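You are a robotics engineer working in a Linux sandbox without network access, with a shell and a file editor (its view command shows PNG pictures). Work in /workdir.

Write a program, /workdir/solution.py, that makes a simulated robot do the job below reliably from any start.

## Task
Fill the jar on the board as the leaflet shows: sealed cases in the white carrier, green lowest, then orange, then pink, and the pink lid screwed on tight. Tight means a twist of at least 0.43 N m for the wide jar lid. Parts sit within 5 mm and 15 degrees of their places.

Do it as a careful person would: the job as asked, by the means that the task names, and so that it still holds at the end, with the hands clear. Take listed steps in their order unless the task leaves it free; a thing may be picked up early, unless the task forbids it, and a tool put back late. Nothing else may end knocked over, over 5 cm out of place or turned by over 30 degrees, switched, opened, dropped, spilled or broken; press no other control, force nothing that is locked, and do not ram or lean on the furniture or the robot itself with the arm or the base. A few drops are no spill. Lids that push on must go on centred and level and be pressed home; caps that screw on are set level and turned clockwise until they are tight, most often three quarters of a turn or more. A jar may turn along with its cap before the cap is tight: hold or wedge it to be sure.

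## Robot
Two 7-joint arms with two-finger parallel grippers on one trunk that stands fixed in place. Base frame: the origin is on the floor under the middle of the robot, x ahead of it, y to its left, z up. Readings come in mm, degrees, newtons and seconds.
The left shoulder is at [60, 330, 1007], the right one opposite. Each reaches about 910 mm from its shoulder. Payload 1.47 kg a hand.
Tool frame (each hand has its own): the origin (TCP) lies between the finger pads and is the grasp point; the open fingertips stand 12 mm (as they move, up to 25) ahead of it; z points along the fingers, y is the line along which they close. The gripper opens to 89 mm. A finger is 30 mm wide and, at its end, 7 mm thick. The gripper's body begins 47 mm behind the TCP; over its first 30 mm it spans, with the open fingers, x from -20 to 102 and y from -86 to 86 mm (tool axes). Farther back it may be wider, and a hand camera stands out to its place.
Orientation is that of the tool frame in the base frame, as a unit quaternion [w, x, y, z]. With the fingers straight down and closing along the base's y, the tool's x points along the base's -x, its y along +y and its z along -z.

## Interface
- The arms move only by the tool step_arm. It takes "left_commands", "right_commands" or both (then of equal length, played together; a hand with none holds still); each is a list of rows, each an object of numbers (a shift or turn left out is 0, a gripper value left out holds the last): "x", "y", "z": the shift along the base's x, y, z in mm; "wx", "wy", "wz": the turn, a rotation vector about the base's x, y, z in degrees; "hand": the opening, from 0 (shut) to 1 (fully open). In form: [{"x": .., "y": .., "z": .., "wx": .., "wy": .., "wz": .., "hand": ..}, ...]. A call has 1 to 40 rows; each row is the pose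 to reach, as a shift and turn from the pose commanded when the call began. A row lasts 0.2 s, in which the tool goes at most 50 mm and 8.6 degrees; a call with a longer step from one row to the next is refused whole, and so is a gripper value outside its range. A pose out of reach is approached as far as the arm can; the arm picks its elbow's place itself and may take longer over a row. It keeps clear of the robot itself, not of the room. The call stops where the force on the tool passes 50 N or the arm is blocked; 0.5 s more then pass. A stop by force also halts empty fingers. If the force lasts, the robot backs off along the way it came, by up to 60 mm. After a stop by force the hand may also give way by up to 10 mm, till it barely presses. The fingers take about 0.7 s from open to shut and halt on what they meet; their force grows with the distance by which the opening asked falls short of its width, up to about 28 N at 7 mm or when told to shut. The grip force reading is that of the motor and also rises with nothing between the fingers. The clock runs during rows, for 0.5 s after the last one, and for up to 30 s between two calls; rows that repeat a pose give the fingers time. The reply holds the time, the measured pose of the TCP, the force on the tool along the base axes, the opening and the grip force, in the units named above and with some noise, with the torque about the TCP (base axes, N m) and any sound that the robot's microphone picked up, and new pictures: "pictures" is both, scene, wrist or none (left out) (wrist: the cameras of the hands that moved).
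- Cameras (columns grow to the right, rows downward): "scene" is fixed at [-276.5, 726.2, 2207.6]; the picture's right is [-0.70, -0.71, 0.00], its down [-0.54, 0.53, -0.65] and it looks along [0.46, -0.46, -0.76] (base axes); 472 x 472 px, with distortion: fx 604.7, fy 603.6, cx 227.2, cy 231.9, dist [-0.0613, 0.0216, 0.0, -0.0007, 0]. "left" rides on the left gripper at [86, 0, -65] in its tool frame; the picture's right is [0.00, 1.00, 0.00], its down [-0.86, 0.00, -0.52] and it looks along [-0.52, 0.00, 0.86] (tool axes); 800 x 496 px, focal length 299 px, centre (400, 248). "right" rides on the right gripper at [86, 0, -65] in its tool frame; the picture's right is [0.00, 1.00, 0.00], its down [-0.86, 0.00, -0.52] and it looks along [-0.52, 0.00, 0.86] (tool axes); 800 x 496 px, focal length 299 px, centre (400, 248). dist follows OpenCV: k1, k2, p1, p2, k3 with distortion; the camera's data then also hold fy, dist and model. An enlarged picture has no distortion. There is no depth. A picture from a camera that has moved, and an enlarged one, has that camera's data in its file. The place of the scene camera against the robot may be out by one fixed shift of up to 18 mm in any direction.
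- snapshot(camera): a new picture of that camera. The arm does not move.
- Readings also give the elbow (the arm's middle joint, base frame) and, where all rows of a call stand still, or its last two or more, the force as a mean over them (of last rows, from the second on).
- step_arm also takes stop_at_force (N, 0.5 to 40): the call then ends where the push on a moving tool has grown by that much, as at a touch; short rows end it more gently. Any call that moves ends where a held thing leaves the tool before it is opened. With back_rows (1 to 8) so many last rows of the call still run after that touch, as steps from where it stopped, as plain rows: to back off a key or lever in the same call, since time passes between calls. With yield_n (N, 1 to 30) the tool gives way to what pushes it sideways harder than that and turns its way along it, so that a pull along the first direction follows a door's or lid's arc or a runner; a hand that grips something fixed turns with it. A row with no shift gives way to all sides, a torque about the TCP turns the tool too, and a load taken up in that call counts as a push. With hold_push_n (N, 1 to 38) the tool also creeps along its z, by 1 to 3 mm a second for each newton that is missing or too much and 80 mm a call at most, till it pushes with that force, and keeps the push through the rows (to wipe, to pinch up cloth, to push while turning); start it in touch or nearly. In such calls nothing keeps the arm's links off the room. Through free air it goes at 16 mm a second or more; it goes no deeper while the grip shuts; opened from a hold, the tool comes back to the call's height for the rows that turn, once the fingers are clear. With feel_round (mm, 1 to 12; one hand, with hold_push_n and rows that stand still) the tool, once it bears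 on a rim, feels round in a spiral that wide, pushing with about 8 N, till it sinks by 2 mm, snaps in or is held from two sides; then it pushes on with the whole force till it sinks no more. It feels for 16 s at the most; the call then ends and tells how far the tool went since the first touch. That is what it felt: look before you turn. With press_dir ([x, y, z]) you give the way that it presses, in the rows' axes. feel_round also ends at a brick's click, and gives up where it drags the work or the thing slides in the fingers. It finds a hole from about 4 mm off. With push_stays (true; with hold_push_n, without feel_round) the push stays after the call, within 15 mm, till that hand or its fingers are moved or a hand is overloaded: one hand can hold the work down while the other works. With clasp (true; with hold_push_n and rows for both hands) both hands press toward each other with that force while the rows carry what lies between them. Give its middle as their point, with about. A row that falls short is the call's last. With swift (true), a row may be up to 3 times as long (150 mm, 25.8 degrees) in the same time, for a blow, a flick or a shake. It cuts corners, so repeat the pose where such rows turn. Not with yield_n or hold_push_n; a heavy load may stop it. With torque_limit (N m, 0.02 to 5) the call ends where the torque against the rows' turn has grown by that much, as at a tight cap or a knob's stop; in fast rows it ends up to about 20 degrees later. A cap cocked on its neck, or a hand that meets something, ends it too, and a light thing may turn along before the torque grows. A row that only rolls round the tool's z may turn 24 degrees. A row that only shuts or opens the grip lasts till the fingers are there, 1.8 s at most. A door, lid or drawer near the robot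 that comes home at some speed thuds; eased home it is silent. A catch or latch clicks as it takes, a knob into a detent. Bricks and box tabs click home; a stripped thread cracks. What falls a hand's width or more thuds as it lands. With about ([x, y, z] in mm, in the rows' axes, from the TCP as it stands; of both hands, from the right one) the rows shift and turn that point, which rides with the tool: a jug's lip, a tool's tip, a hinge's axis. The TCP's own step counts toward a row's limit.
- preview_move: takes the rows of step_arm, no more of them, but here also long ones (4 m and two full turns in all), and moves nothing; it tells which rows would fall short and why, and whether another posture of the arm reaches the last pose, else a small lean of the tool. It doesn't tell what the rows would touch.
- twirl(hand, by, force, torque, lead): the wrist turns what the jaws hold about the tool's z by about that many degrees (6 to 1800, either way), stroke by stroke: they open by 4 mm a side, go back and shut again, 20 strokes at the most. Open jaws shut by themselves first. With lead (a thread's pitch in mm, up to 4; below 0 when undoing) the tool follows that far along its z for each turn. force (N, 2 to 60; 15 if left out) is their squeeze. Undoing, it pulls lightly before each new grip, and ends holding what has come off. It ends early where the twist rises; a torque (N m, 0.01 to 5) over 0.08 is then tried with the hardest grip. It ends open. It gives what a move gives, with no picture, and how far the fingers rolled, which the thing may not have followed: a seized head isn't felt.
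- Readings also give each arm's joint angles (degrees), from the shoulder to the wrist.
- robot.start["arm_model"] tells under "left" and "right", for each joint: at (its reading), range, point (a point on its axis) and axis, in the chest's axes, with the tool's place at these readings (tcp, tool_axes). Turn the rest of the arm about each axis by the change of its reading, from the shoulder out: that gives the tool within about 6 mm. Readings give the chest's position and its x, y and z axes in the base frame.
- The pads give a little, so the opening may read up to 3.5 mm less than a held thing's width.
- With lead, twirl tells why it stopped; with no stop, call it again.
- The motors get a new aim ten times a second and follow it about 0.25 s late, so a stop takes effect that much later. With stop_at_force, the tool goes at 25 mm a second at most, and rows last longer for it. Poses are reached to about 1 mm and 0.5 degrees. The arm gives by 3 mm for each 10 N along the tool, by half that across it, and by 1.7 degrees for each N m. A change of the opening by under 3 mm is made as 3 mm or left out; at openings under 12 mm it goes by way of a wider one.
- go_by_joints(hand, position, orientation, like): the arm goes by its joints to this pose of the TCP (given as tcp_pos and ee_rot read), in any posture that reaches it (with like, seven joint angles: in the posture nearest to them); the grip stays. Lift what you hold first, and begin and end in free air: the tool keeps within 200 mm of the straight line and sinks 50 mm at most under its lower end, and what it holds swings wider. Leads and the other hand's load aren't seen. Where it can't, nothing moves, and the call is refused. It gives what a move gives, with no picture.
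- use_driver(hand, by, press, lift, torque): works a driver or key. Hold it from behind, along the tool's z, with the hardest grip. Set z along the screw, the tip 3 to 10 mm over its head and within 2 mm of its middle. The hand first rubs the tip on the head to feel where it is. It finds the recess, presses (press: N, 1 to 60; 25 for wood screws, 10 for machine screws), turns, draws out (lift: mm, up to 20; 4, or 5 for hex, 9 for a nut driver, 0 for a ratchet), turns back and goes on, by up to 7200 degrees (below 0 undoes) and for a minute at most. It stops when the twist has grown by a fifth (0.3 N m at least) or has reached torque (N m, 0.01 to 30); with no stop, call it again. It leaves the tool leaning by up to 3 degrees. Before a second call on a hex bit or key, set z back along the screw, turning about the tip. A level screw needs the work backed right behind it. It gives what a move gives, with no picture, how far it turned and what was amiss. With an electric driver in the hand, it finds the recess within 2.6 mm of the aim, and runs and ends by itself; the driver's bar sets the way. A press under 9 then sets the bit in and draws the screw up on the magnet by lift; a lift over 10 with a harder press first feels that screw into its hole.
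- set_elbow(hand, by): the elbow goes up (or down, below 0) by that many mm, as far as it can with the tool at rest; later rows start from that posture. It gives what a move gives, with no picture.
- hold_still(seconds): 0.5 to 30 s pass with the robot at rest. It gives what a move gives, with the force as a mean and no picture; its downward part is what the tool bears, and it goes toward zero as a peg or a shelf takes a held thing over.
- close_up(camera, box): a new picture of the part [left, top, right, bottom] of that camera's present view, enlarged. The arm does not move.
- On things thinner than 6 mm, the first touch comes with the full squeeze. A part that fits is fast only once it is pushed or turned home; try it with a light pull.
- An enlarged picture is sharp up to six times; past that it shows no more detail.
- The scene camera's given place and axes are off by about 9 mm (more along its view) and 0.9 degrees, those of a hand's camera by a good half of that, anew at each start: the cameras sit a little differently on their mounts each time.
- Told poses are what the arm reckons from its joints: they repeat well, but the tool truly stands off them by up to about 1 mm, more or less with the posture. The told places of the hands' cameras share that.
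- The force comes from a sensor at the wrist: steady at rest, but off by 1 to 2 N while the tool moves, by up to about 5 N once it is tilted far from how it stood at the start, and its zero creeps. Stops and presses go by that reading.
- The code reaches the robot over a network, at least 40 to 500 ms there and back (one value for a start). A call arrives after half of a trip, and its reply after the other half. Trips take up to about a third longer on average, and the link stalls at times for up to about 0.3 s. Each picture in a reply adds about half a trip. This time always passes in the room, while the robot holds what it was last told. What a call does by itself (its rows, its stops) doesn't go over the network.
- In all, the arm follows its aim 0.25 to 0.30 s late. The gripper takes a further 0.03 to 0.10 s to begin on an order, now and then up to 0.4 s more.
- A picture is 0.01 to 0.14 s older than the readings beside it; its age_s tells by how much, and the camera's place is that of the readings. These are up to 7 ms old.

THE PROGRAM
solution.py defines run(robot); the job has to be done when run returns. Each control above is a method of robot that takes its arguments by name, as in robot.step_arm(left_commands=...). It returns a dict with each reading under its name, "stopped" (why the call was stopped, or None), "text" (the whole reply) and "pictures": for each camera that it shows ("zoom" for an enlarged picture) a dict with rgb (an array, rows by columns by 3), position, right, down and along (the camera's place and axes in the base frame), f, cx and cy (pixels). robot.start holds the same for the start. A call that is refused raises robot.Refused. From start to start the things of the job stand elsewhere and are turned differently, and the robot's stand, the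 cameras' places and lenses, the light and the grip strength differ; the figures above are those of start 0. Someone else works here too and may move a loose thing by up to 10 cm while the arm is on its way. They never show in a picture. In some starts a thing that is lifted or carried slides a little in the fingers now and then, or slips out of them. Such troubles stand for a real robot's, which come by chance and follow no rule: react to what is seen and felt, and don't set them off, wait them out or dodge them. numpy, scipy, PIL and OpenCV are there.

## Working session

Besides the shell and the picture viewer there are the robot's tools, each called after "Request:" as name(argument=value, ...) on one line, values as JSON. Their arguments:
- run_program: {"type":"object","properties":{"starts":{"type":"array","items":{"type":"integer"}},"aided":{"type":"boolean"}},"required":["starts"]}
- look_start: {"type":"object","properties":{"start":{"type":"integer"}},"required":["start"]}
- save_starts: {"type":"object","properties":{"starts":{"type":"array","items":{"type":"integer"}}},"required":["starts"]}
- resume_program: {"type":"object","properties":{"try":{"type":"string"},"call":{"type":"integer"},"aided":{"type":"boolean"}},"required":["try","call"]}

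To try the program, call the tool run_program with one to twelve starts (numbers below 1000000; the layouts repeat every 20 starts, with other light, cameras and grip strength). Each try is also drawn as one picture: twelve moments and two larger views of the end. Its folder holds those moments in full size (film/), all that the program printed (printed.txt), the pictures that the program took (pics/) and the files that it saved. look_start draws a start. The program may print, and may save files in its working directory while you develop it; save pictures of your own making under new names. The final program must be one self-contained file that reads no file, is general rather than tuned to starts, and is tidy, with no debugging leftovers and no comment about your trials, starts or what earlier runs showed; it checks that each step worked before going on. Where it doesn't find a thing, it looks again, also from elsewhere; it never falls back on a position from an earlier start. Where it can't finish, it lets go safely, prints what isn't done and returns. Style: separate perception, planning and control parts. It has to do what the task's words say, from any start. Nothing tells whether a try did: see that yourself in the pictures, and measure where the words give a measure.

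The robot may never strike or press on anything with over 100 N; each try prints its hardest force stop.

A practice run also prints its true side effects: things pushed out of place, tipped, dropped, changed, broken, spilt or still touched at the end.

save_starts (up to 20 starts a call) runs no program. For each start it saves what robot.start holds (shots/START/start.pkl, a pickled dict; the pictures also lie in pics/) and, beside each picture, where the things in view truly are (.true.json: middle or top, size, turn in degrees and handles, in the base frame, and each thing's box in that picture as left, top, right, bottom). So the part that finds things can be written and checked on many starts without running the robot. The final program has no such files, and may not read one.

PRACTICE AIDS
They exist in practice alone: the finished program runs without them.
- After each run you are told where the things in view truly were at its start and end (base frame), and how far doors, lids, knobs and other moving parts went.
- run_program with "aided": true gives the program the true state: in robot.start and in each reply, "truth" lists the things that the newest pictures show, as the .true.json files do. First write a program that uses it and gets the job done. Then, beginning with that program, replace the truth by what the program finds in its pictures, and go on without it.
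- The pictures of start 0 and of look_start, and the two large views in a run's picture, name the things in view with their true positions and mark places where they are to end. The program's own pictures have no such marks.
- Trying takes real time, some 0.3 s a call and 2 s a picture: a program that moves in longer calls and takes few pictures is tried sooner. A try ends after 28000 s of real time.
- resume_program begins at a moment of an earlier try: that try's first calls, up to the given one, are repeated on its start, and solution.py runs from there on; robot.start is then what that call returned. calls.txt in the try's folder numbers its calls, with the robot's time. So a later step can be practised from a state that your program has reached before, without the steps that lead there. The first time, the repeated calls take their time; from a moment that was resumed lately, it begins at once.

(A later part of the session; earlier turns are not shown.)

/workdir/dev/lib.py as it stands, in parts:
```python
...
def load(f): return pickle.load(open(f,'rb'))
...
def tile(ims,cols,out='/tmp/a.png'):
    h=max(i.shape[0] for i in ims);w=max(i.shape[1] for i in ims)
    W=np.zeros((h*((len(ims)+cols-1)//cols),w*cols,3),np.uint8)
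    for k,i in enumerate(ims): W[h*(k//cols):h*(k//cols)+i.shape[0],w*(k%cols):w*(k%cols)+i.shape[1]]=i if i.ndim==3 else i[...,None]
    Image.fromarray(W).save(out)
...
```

```bash
cd /workdir; cat dev/base.py; cat solution.py; ls runs/009_start25 | head -60; python3 - <<'E'
import pickle,json
s=pickle.load(open('shots/0/start.pkl','rb'))
print(s.keys())
print(json.dumps(s['arm_model'],default=lambda x:x.tolist())[:2500])
print(s['text'][:1500] if 'text' in s else '')
E
```

```text
import numpy as np, pickle, json, time, os, sys
from PIL import Image
from scipy.spatial.transform import Rotation as Rot
def q2R(q): return Rot.from_quat([q[1],q[2],q[3],q[0]])
DOWN=Rot.from_quat([0,1,0,0])
def ori(yaw=0,pitch=0,roll=0):
    # yaw about base z of the default down pose; pitch about tool y; roll about tool x
    return Rot.from_euler('z',yaw,degrees=True)*DOWN*Rot.from_euler('y',pitch,degrees=True)*Rot.from_euler('x',roll,degrees=True)
class Bot:
    def __init__(s,robot):
        s.r=robot; s.last=robot.start; s.n=0; s.log=[]
    def pose(s,h):
        return np.array(s.last[h+'_tcp_pos'],float),q2R(s.last[h+'_ee_rot'])
    def upd(s,r):
        d=dict(s.last); d.update(r); s.last=d; return r
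    def move(s,h,p=None,R=None,hand=None,step=40,ang=8,hold=0,**kw):
        p0,R0=s.pose(h)
        p=p0 if p is None else np.array(p,float); R=R0 if R is None else R
        d=p-p0; w=(R*R0.inv()).as_rotvec(degrees=True)
        n=max(1,int(np.ceil(max(np.linalg.norm(d)/step,np.linalg.norm(w)/ang))))
        if n>38:
            s.move(h,p0+d/2,Rot.from_rotvec(w/2,degrees=True)*R0,hand,step,ang,**kw)
            return s.move(h,p,R,hand,step,ang,hold,**kw)
        rows=[]
        for t in list(np.arange(1,n+1)/n)+[1]*hold:
            row=dict(zip(['x','y','z','wx','wy','wz'],map(float,np.r_[d*t,w*t])))
            if hand is not None: row['hand']=hand
            rows.append(row)
        r=s.upd(s.r.step_arm(**{h+'_commands':rows},**kw))
        p1,R1=s.pose(h)
        print('move',h,np.round(p,1),'->',p1,'angerr %.2f'%np.degrees((R1*R.inv()).magnitude()),'F',r[h+'_ft_force'],'open',r[h+'_opening'],'stop',r['stopped'],'t',r['time_s'])
        return r
    def pic(s,cam,name,box=None):
        r=s.r.snapshot(camera=cam) if box is None else s.r.close_up(camera=cam,box=[float(b) for b in box])
        p=dict(r['pictures'][cam if box is None else 'zoom'])
        for h in('left','right'):
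            p[h+'_p']=s.last[h+'_tcp_pos']; p[h+'_q']=s.last[h+'_ee_rot']; p[h+'_open']=s.last[h+'_opening']
        p['cam']=cam; p['truth']=r.get('truth')
        pickle.dump(p,open(name+'.pkl','wb')); Image.fromarray(p['rgb']).save(name+'.png')
        return p
def proj(p,X):
    X=np.atleast_2d(X)-p['position']; z=X@p['along']
    return np.c_[p['cx']+p['f']*(X@p['right'])/z,p['cy']+p['f']*(X@p['down'])/z]
def zoom_at(b,cam,name,p,X,rad):
    u=proj(p,X)[0]; d=(np.array(X)-p['position'])@p['along']; h=rad*p['f']/d
    w=h*800/496
    return b.pic(cam,name,[max(0,u[0]-w),max(0,u[1]-h),min(800,u[0]+w),min(496,u[1]+h)])
def cam_pose_for(target,dist,yaw,pitch):
    R=ori(yaw,pitch); al=R.apply([-0.52,0,0.854]); c=np.array(target)-al*dist
    return c-R.apply([86,0,-65]),R
import numpy as np, pickle, json, time, os, sys
from PIL import Image
from scipy.spatial.transform import Rotation as Rot
def q2R(q): return Rot.from_quat([q[1],q[2],q[3],q[0]])
DOWN=Rot.from_quat([0,1,0,0])
def ori(yaw=0,pitch=0,roll=0):
    # yaw about base z of the default down pose; pitch about tool y; roll about tool x
    return Rot.from_euler('z',yaw,degrees=True)*DOWN*Rot.from_euler('y',pitch,degrees=True)*Rot.from_euler('x',roll,degrees=True)
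class Bot:
    def __init__(s,robot):
        s.r=robot; s.last=robot.start; s.n=0; s.log=[]
    def pose(s,h):
        return np.array(s.last[h+'_tcp_pos'],float),q2R(s.last[h+'_ee_rot'])
    def upd(s,r):
        d=dict(s.last); d.update(r); s.last=d; return r
    def move(s,h,p=None,R=None,hand=None,step=40,ang=8,hold=0,**kw):
        p0,R0=s.pose(h)
        p=p0 if p is None else np.array(p,float); R=R0 if R is None else R
        d=p-p0; w=(R*R0.inv()).as_rotvec(degrees=True)
        n=max(1,int(np.ceil(max(np.linalg.norm(d)/step,np.linalg.norm(w)/ang))))
        if n>38:
            s.move(h,p0+d/2,Rot.from_rotvec(w/2,degrees=True)*R0,hand,step,ang,**kw)
            return s.move(h,p,R,hand,step,ang,hold,**kw)
        rows=[]
        for t in list(np.arange(1,n+1)/n)+[1]*hold:
            row=dict(zip(['x','y','z','wx','wy','wz'],map(float,np.r_[d*t,w*t])))
            if hand is not None: row['hand']=hand
            rows.append(row)
        r=s.upd(s.r.step_arm(**{h+'_commands':rows},**kw))
        p1,R1=s.pose(h)
        print('move',h,np.round(p,1),'->',p1,'angerr %.2f'%np.degrees((R1*R.inv()).magnitude()),'F',r[h+'_ft_force'],'open',r[h+'_opening'],'stop',r['stopped'],'t',r['time_s'])
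        return r
    def pic(s,cam,name,box=None):
        r=s.r.snapshot(camera=cam) if box is None else s.r.close_up(camera=cam,box=[float(b) for b in box])
        p=dict(r['pictures'][cam if box is None else 'zoom'])
        for h in('left','right'):
            p[h+'_p']=s.last[h+'_tcp_pos']; p[h+'_q']=s.last[h+'_ee_rot']; p[h+'_open']=s.last[h+'_opening']
        p['cam']=cam; p['truth']=r.get('truth')
        pickle.dump(p,open(name+'.pkl','wb')); Image.fromarray(p['rgb']).save(name+'.png')
        return p
def proj(p,X):
    X=np.atleast_2d(X)-p['position']; z=X@p['along']
    return np.c_[p['cx']+p['f']*(X@p['right'])/z,p['cy']+p['f']*(X@p['down'])/z]
def zoom_at(b,cam,name,p,X,rad):
    u=proj(p,X)[0]; d=(np.array(X)-p['position'])@p['along']; h=rad*p['f']/d
    w=h*800/496
    return b.pic(cam,name,[max(0,u[0]-w),max(0,u[1]-h),min(800,u[0]+w),min(496,u[1]+h)])
def cam_pose_for(target,dist,yaw,pitch):
    R=ori(yaw,pitch); al=R.apply([-0.52,0,0.854]); c=np.array(target)-al*dist
    return c-R.apply([86,0,-65]),R
class Kin:
    def __init__(s,m,chest):
        s.at=np.array(m['at'],float); s.rng=np.array(m['range'],float); s.pt=np.array(m['point'],float)+chest
        ax=np.array(m['axis'],float); s.ax=ax/np.linalg.norm(ax,axis=1,keepdims=True)
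        s.tcp=np.array(m['tcp'],float)+chest; s.R0=Rot.from_matrix(np.array(m['tool_axes']).T).as_matrix()
    def fk(s,q):
        R=np.eye(3);t=np.zeros(3);P=[];A=[]
        Rs=Rot.from_rotvec(s.ax*np.radians(q-s.at)[:,None]).as_matrix()
        for i in range(7):
            P.append(R@s.pt[i]+t);A.append(R@s.ax[i])
            t=t+R@(s.pt[i]-Rs[i]@s.pt[i]);R=R@Rs[i]
        return R@s.tcp+t,R@s.R0,np.array(P),np.array(A)
    def ik(s,p,R,q0,j3=0):
        q=np.array(q0,float)
        for it in range(100):
            pp,RR,P,A=s.fk(q)
            e=np.r_[(p-pp)/300,Rot.from_matrix(R@RR.T).as_rotvec(),np.radians(j3-q[2])]
            if np.abs(e).max()<1e-4: return q
            J=np.vstack([np.cross(A,pp-P).T/300,A.T,np.eye(7)[2]])
            d=np.linalg.solve(J.T@J+1e-4*np.eye(7),J.T@e)
            q+=np.degrees(d*min(1,0.4/np.abs(d).max()))
        return None
def quat(R):
    q=R.as_quat(); return [float(q[3]),float(q[0]),float(q[1]),float(q[2])]
def gj(b,h,p,R,j3=0):
    if not hasattr(b,'K'): b.K={k:Kin(b.r.start['arm_model'][k],np.array(b.r.start['chest position'])) for k in('left','right')}
    q=b.K[h].ik(np.array(p,float),R.as_matrix(),np.array([30,0,0,110,0,60,0.]),j3)
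    q[6]=(q[6]+180)%360-180
    t0=time.time()
    r=b.upd(b.r.go_by_joints(hand=h,position=[float(v) for v in p],orientation=quat(R),like=[float(v) for v in q]))
    p1,R1=b.pose(h)
    print('gj',h,np.round(p,1),'->',p1,'angerr %.2f'%np.degrees((R1*R.inv()).magnitude()),'like',np.round(q),'got',r[h+'_joint angles'],r['stopped'],'t',r['time_s'],'real %.1f'%(time.time()-t0))
    return r
def grip(b,h,mm):
    r=b.upd(b.r.step_arm(**{h+'_commands':[{'hand':mm/88.8}]}))
    print('grip',h,mm,r[h+'_opening'],r[h+'_grip_force'],r[h+'_ft_force'],r['time_s'])
def look(b,h,name,X,rad):
    p,R=b.pose(h); cam=dict(position=p+R.apply([86,0,-65]),right=R.apply([0,1,0]),down=R.apply([-.854,0,-.52]),along=R.apply([-.52,0,.854]),f=298.6,cx=400,cy=248)
    return zoom_at(b,h,name,cam,X,rad)
def dirv(a): return np.array([np.cos(np.radians(a)),np.sin(np.radians(a))])
def reach(b,h,p,R):
    q=b.K[h].ik(np.array(p,float),R.as_matrix(),np.array([30,0,0,110,0,60,0.]))
    if q is None: return False
    q[6]=(q[6]+180)%360-180
    return (q>b.K[h].rng[:,0]+4).all() and (q<b.K[h].rng[:,1]-6).all()
def run(robot):
    b=Bot(robot); SG={'left':1,'right':-1}
    pickle.dump(dict(robot.start),open('start.pkl','wb'))
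    order=sorted(SG,key=lambda h:abs(b.pose(h)[0][1]))
    for h in order: gj(b,h,[330,170*SG[h],1100],ori(0))
    T={}
    for h in SG:
        for t in b.pic(h,h+'_s0')['truth']: T[(t['name'],tuple(t['centre']))]=t
    T=list(T.values()); pickle.dump(T,open('truth.pkl','wb'))
    get=lambda n:[t for t in T if t['name']==n]
    J=np.array(get('wide jar')[0]['centre'][:2]); C=np.array(get('case carrier')[0]['centre'][:2]); L=np.array(get('wide jar lid')[0]['centre'][:2]); B=J-[60,0]
    park=lambda h: gj(b,h,[300,350*SG[h],1100],ori(25*SG[h]))
    def tr(h,p,R):
        if not reach(b,h,p,R): print('no reach',h,p); return False
        try: gj(b,h,p,R); return True
        except robot.Refused as e: print('refused',e); return False
    park('right')
    for h in ('left','right'):
        s=SG[h]
        if tr(h,[B[0]+10,B[1]+s*130,1010],ori(0,12)): b.pic(h,h+'_s1')
        for k,(yaw,pitch) in enumerate([(0,0),(100,0),(190,0),(270,0),(0,25),(170,25)]):
            X=[B[0]-30,B[1]+s*60,780]
            p,R=cam_pose_for(X,290 if pitch==0 else 250,yaw*s,pitch)
            if tr(h,p,R): b.pic(h,f'{h}_ba{k}')
            if k==0: b.pic(h,h+'_fing',[160,240,640,496])
        if h=='right':
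            for k,yaw in enumerate([0,-120,-240]):
                if tr(h,[*J,930],ori(yaw)): look(b,h,f'jar{k}',[*J,810],85)
            for k,yaw in enumerate([-180,-20]):
                if tr(h,[*C,930],ori(yaw)): look(b,h,f'car{k}',[*C,800],70)
            for k,yaw in enumerate([-20,-100]):
                if tr(h,[*L,920],ori(yaw)): look(b,h,f'lid{k}',[*L,780],75)
        cs=[t for t in get('sealed case') if (t['centre'][1]-B[1])*s>0]
        cs.sort(key=lambda t:t['centre'][2])
        grip(b,h,48)
        for k,t in enumerate(cs[:3]):
            yaw=t['yaw']+90+180*(k%2)
            if t['centre'][0]>B[0]+40: yaw=0+s*20
            if tr(h,[*t['centre'][:2],890],ori(yaw)): look(b,h,f'{h}_case{k}',t['centre'],40)
        grip(b,h,88.8)
        park(h)
calls.txt
car0.pkl
car0.png
car1.pkl
car1.png
film
film.png
jar0.pkl
jar0.png
jar1.pkl
jar1.png
jar2.pkl
jar2.png
left_ba0.pkl
left_ba0.png
left_ba1.pkl
left_ba1.png
left_ba2.pkl
left_ba2.png
left_ba3.pkl
left_ba3.png
left_ba4.pkl
left_ba4.png
left_ba5.pkl
left_ba5.png
left_case0.pkl
left_case0.png
left_case1.pkl
left_case1.png
left_case2.pkl
left_case2.png
left_fing.pkl
left_fing.png
left_mount.pkl
left_s0.pkl
left_s0.png
left_s1.pkl
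left_s1.png
lid0.pkl
lid0.png
lid1.pkl
lid1.png
pics
printed.txt
right_ba0.pkl
right_ba0.png
right_ba1.pkl
right_ba1.png
right_ba2.pkl
right_ba2.png
right_ba3.pkl
right_ba3.png
right_ba4.pkl
right_ba4.png
right_ba5.pkl
right_ba5.png
right_case0.pkl
right_case0.png
right_case1.pkl
right_case1.png
dict_keys(['stopped', 'text', 'time_s', 'left_tcp_pos', 'left_ee_rot', 'left_ft_force', 'left_ft_torque', 'left_opening', 'left_grip_force', 'left_joint angles', 'left_elbow', 'right_tcp_pos', 'right_ee_rot', 'right_ft_force', 'right_ft_torque', 'right_opening', 'right_grip_force', 'right_joint angles', 'right_elbow', 'chest position', 'chest axes', 'pictures', 'arm_model'])
{"left": {"at": [38.64, -18.29, -15.22, 124.76, -5.04, 72.84, -154.39], "range": [[-175.0, 175.0], [-116.0, 118.0], [-175.0, 175.0], [-3.0, 181.0], [-175.0, 175.0], [-95.0, 178.0], [-175.0, 175.0]], "point": [[60.0, 330.0, 0.0], [60.0, 330.0, 0.0], [-11.8, 387.4, 278.2], [34.3, 368.2, 294.1], [353.0, 222.9, 267.8], [353.0, 222.9, 267.8], [421.8, 190.1, 171.0]], "axis": [[0.0, 0.0, -1.0], [0.6244, 0.7811, 0.0], [0.2452, -0.196, -0.9495], [0.4077, 0.9094, -0.0824], [-0.8624, 0.4132, 0.2925], [0.4325, 0.9016, 0.0016], [-0.0032, -0.0002, 1.0]], "slides": [false, false, false, false, false, false, false], "tcp": [422.3, 190.1, 21.2], "tool_axes": [[-1.0, 0.0004, -0.0032], [0.0004, 1.0, 0.0002], [0.0032, 0.0002, -1.0]]}, "right": {"at": [62.37, -27.78, -23.48, 116.56, -10.66, 89.26, -138.47], "range": [[-175.0, 175.0], [-116.0, 118.0], [-175.0, 175.0], [-3.0, 181.0], [-175.0, 175.0], [-95.0, 178.0], [-175.0, 175.0]], "point": [[60.0, -330.0, 0.0], [60.0, -330.0, 0.0], [-3.3, -451.0, 259.2], [35.0, -422.9, 281.7], [301.8, -206.1, 353.3], [301.8, -206.1, 353.3], [358.6, -155.8, 256.2]], "axis": [[0.0, 0.0, 1.0], [-0.886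, 0.4637, 0.0], [-0.2161, -0.4129, 0.8848], [-0.6491, 0.7377, 0.1857], [0.749, 0.6625, -0.0133], [-0.6625, 0.7491, 0.0007], [-0.0008, 0.0002, -1.0]], "slides": [false, false, false, false, false, false, false], "tcp": [358.5, -155.7, 106.4], "tool_axes": [[-1.0, 0.0008, 0.0008], [0.0008, 1.0, 0.0002], [-0.0008, 0.0002, -1.0]]}}
time_s: 0.0
left_tcp_pos: [422.2, 190.1, 1028.2]
left_ee_rot: [0.002, 0.0, 1.0, 0.0]
left_ft_force: [0.0, 0.0, 0.0]
left_ft_torque: [0.0, 0.0, 0.0]
left_opening: 88.8
left_grip_force: 0.1
left_joint angles: [38.6, -18.3, -15.2, 124.8, -5.0, 72.8, -154.4]
left_elbow: [34.1, 367.8, 1301.2]
right_tcp_pos: [358.6, -155.9, 1113.5]
right_ee_rot: [0.0, 0.0, 1.0, 0.0]
right_ft_force: [0.0, 0.0, 0.0]
right_ft_torque: [0.0, 0.0, 0.0]
right_opening: 88.8
right_grip_force: 0.1
right_joint angles: [62.4, -27.8, -23.5, 116.6, -10.7, 89.3, -138.5]
right_elbow: [35.2, -422.8, 1289.1]
chest position: [0.1, -0.1, 1007.0]
chest axes: [[1.0, 0.0, 0.0], [0.0, 1.0, 0.0], [0.0, 0.0, 1.0]]
```

View /workdir/start0/pics/000_scene.png

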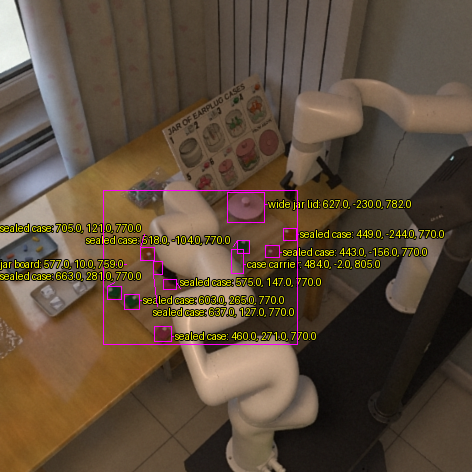

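```bash
cd /workdir; cat shots/3/pics/000_scene.true.json | head -c 5000; ls runs/007_start1 runs/007_start1/pics | head -80
```

```text
{"time_s": 0.0, "things": [{"name": "case carrier", "centre": [312.0, 87.0, 805.0], "size": [101.0, 101.0, 89.0], "yaw": 89.0, "tilt": 0, "foot_top_z": [761.0, 850.0], "box": [126, 240, 169, 281]}, {"name": "sealed case", "centre": [501.0, 232.0, 770.0], "size": [35.0, 35.0, 18.0], "yaw": 52.0, "tilt": 0, "foot_top_z": [761.0, 779.0], "box": [131, 171, 146, 186]}, {"name": "sealed case", "centre": [425.0, 241.0, 770.0], "size": [35.0, 35.0, 18.0], "yaw": -141.0, "tilt": 0, "foot_top_z": [761.0, 779.0], "box": [113, 192, 127, 207]}, {"name": "sealed case", "centre": [276.0, -55.0, 765.0], "size": [35.0, 35.0, 18.0], "yaw": -79.0, "tilt": 20, "foot_top_z": [749.0, 780.0], "box": [182, 292, 198, 308]}, {"name": "sealed case", "centre": [413.0, 172.0, 770.0], "size": [35.0, 35.0, 18.0], "yaw": 108.0, "tilt": 0, "foot_top_z": [761.0, 779.0], "box": [132, 207, 148, 223]}, {"name": "sealed case", "centre": [384.0, -14.0, 770.0], "size": [35.0, 35.0, 18.0], "yaw": -46.0, "tilt": 0, "foot_top_z": [761.0, 779.0], "box": [189, 248, 204, 263]}, {"name": "sealed case", "centre": [421.0, -88.0, 770.0], "size": [35.0, 35.0, 18.0], "yaw": -178.0, "tilt": 0, "foot_top_z": [761.0, 779.0], "box": [221, 248, 237, 265]}, {"name": "sealed case", "centre": [478.0, 353.0, 765.0], "size": [35.0, 35.0, 18.0], "yaw": 109.0, "tilt": 22, "foot_top_z": [749.0, 782.0], "box": [90, 160, 104, 175]}, {"name": "sealed case", "centre": [487.0, -94.0, 770.0], "size": [35.0, 35.0, 18.0], "yaw": 163.0, "tilt": 0, "foot_top_z": [761.0, 779.0], "box": [235, 235, 247, 245]}, {"name": "sealed case", "centre": [284.0, 194.0, 767.0], "size": [35.0, 35.0, 18.0], "yaw": 125.0, "tilt":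 27, "foot_top_z": [748.0, 786.0], "box": [99, 245, 115, 259]}, {"name": "wide jar lid", "centre": [455.0, -231.0, 780.0], "size": [120.0, 120.0, 42.0], "yaw": 97.0, "tilt": 9, "foot_top_z": [749.0, 812.0], "box": [261, 247, 308, 294]}, {"name": "wide jar", "centre": [487.0, 60.0, 810.0], "size": [126.0, 126.0, 98.0], "yaw": -90.0, "tilt": 0, "foot_top_z": [761.0, 859.0], "box": [166, 176, 209, 232]}, {"name": "jar board", "centre": [427.0, 60.0, 759.0], "size": [560.0, 270.0, 18.0], "yaw": -90.0, "tilt": 0, "foot_top_z": [750.0, 768.0], "box": [63, 150, 286, 318]}, {"name": "jar lid", "centre": [655.0, 2.0, 859.0], "size": [79.0, 79.0, 44.0], "yaw": -160.0, "tilt": 0, "foot_top_z": [837.0, 881.0]}, {"name": "case lid", "centre": [603.0, 392.0, 769.0], "handles": [[585.0, 394.0, 766.0]], "moves": "turns", "axis": [0.1, 0.99, 0.0], "pivot": [621.0, 390.0, 764.0], "now": -0.0, "shut_open": [0.0, 170.0]}, {"name": "spare case", "centre": [603.0, 392.0, 759.0], "size": [35.0, 35.0, 10.0], "yaw": -96.0, "tilt": 0, "foot_top_z": [754.0, 764.0]}]}runs/007_start1:
calls.txt
film
film.png
held0a.pkl
held0a.png
held0b.pkl
held0b.png
held0c.pkl
held0c.png
held0d.pkl
held0d.png
held1a.pkl
held1a.png
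held1b.pkl
held1b.png
held1c.pkl
held1c.png
held1d.pkl
held1d.png
pics
printed.txt
solution.py

runs/007_start1/pics:
030_right.json
030_right.png
038_zoom.json
038_zoom.png
045_zoom.json
045_zoom.png
048_zoom.json
048_zoom.png
052_zoom.json
052_zoom.png
053_right.json
053_right.png
064_zoom.json
064_zoom.png
071_zoom.json
071_zoom.png
074_zoom.json
074_zoom.png
078_zoom.json
078_zoom.png
079_right.json
079_right.png
```

```bash
cd /workdir; sed -n '/^def run/,$p' runs/007_start1/solution.py; cat runs/007_start1/printed.txt | cut -c1-220; python3 - <<'E'
exec(open('dev/lib.py').read())
d='runs/007_start1/'
ims=[np.array(Image.open(d+n+'.png').convert('RGB')) for n in('held0a','held0b','held0c','held1d')]
tile(ims,2)
E
```

```text
def run(robot):
    robot.start['arm_model']=pickle.load(open('/workdir/shots/1/start.pkl','rb'))['arm_model'] if 'arm_model' not in robot.start else robot.start['arm_model']
    b=Bot(robot); h='right'
    C=np.array([587.5,-41.])
    for k,(G,yaw,bay,off) in enumerate([((484,-239),-163,180,8),((536,83),-18,60,4)]):
        G=np.array(G,float); sd=yaw-90; R=ori(sd-180)
        P=G-off*dirv(sd)
        if k: gj(b,h,[*P,920],R); grip(b,h,46)
        b.move(h,[*P,830],R)
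        for i in range(3): b.move(h,[*P,830],R)
        b.move(h,[*P,796.5],R)
        grip(b,h,0); look(b,h,f'held{k}a',[*G,772],35)
        b.move(h,[*P,920],R)
        R=ori(bay-180); P=C+(27.3-off)*dirv(bay)
        gj(b,h,[*P,920],R)
        b.move(h,[*P,885],R); b.move(h,[*P,885],R); b.move(h,[*P,885],R)
        look(b,h,f'held{k}b',[*P,835],60)
        b.move(h,[*P,820],R,step=5,stop_at_force=3)
        look(b,h,f'held{k}c',[*P,810],60)
        p,_=b.pose(h); b.move(h,p+[0,0,4],R)
        grip(b,h,39); print(b.last['text'].split('chest axes')[1])
        b.move(h,[*P,920],R); look(b,h,f'held{k}d',[*C,800],70)
        print([t for t in b.r.snapshot(camera=h)['truth'] if np.hypot(*(np.array(t['centre'][:2])-C))<60])
move right [ 486.3 -246.7  830. ] -> [ 486.7 -246.4  830.5] angerr 0.11 F [-0.1, 0.1, 0.1] open 50.0 stop None t 39.2
move right [ 486.3 -246.7  830. ] -> [ 486.2 -246.2  830.4] angerr 0.11 F [-0.3, -0.2, -0.2] open 50.0 stop None t 40.1
move right [ 486.3 -246.7  830. ] -> [ 485.8 -247.4  829.3] angerr 0.34 F [-0.4, -0.2, -0.3] open 50.0 stop None t 40.9
move right [ 486.3 -246.7  830. ] -> [ 486.  -246.3  830.5] angerr 0.34 F [-0.5, 0.2, -0.2] open 50.0 stop None t 41.7
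move right [ 486.3 -246.7  796.5] -> [ 486.1 -246.9  796.1] angerr 0.34 F [-0.9, 0.4, -0.1] open 50.0 stop None t 42.5
grip right 0 34.8 28.1 [-0.7, -0.3, 0.1] 43.7
move right [ 486.3 -246.7  920. ] -> [ 485.7 -246.3  920.1] angerr 0.26 F [-0.3, -0.2, -0.6] open 34.8 stop None t 45.9
gj right [568.2 -41.  920. ] -> [567.9 -40.8 919.8] angerr 0.28 like [  30.   24.   -0.   93.   -0.   63. -150.] got [29.2, 24.3, 0.5, 92.6, -0.1, 63.2, -150.2] None t 47.8 real 3.7
move right [568.2 -41.  885. ] -> [568.7 -41.5 885.6] angerr 0.26 F [0.0, -0.3, -0.1] open 34.8 stop None t 49.4
move right [568.2 -41.  885. ] -> [567.6 -40.  884.4] angerr 0.26 F [-0.2, 0.3, 0.3] open 34.8 stop None t 51.0
move right [568.2 -41.  885. ] -> [569.  -41.6 884.5] angerr 0.36 F [-0.5, 0.2, 0.0] open 34.8 stop None t 51.8
move right [568.2 -41.  820. ] -> [567.9 -41.4 831.9] angerr 0.41 F [-0.8, -0.6, -0.3] open 34.8 stop stopped in row 13 (right hand): the force on the tool changed by as much as was asked; the commanded pose now lies on 
move right [567.9 -41.4 835.9] -> [567.7 -41.3 835.2] angerr 0.36 F [-0.5, -0.1, -0.1] open 34.8 stop None t 57.0
grip right 39 38.9 0.0 [-0.4, -0.2, 0.0] 58.0
: [[1.0, 0.0, 0.0], [0.0, 1.0, 0.0], [0.0, 0.0, 1.0]]
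move right [568.2 -41.  920. ] -> [568.5 -40.7 921.4] angerr 0.16 F [0.0, -0.2, 0.2] open 38.9 stop None t 59.5
[{'name': 'case carrier', 'centre': [586.0, -42.0, 809.0], 'size': [101.0, 101.0, 89.0], 'yaw': -59.0, 'tilt': 0, 'foot_top_z': [765.0, 854.0]}, {'name': 'sealed case', 'centre': [560.0, -42.0, 778.0], 'size': [35.0, 35.
gj right [537.2  86.8 920. ] -> [537.7  87.  920.4] angerr 0.18 like [ 41.  35.  -0.  76.  -0.  69. 149.] got [42.1, 34.8, -1.5, 76.1, 1.0, 69.0, 148.6] None t 66.9 real 6.4
grip right 46 45.9 0.1 [-0.4, 0.0, 0.1] 68.0
move right [537.2  86.8 830. ] -> [537.1  86.7 830.7] angerr 0.18 F [-0.1, -0.2, 0.8] open 45.9 stop None t 69.2
move right [537.2  86.8 830. ] -> [537.1  86.3 829.3] angerr 0.16 F [-0.4, 0.2, 0.0] open 45.9 stop None t 70.0
move right [537.2  86.8 830. ] -> [536.6  88.1 829.1] angerr 0.58 F [-0.1, -0.2, 1.0] open 45.9 stop None t 70.8
move right [537.2  86.8 830. ] -> [537.8  85.9 830.2] angerr 0.16 F [-0.5, 0.0, -0.2] open 45.9 stop None t 71.8
move right [537.2  86.8 796.5] -> [537.3  86.6 796. ] angerr 0.16 F [-0.6, -0.3, 0.0] open 45.9 stop None t 72.8
grip right 0 34.8 27.2 [-0.3, -0.1, 0.1] 74.3
move right [537.2  86.8 920. ] -> [536.6  86.7 919.7] angerr 0.12 F [-0.4, 0.2, -0.2] open 34.8 stop None t 76.5
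gj right [599.2 -20.8 920. ] -> [599.3 -21.  919.2] angerr 0.25 like [ 30.  32.   0.  81.  -0.  67. -30.] got [28.6, 32.1, 1.8, 80.8, -1.3, 67.2, -29.5] None t 80.8 real 7.4
move right [599.2 -20.8 885. ] -> [599.2 -20.7 886.5] angerr 0.11 F [-0.7, -0.4, 0.1] open 34.8 stop None t 82.4
move right [599.2 -20.8 885. ] -> [599.3 -20.3 884.6] angerr 0.11 F [-0.5, -0.3, 0.2] open 34.8 stop None t 83.2
move right [599.2 -20.8 885. ] -> [599.1 -21.4 884.3] angerr 0.47 F [-0.4, -0.7, 0.0] open 34.8 stop None t 84.8
move right [599.2 -20.8 820. ] -> [599.2 -20.9 832.1] angerr 0.32 F [-0.6, -0.5, 0.5] open 34.8 stop stopped in row 13 (right hand): the force on the tool changed by as much as was asked; the commanded pose now lies on t
move right [599.2 -20.9 836.1] -> [599.2 -20.8 836.7] angerr 0.11 F [-0.1, -0.3, -0.1] open 34.8 stop None t 89.9
grip right 39 38.9 0.1 [-0.3, -0.3, -0.1] 91.0
: [[1.0, 0.0, 0.0], [0.0, 1.0, 0.0], [0.0, 0.0, 1.0]]
move right [599.2 -20.8 920. ] -> [598.7 -21.2 919.4] angerr 0.00 F [-0.4, -0.5, -0.5] open 38.9 stop None t 92.2
[{'name': 'case carrier', 'centre': [587.0, -43.0, 809.0], 'size': [101.0, 101.0, 89.0], 'yaw': -59.0, 'tilt': 0, 'foot_top_z': [765.0, 854.0]}, {'name': 'sealed case', 'centre': [600.0, -20.0, 778.0], 'size': [35.0, 35.
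```

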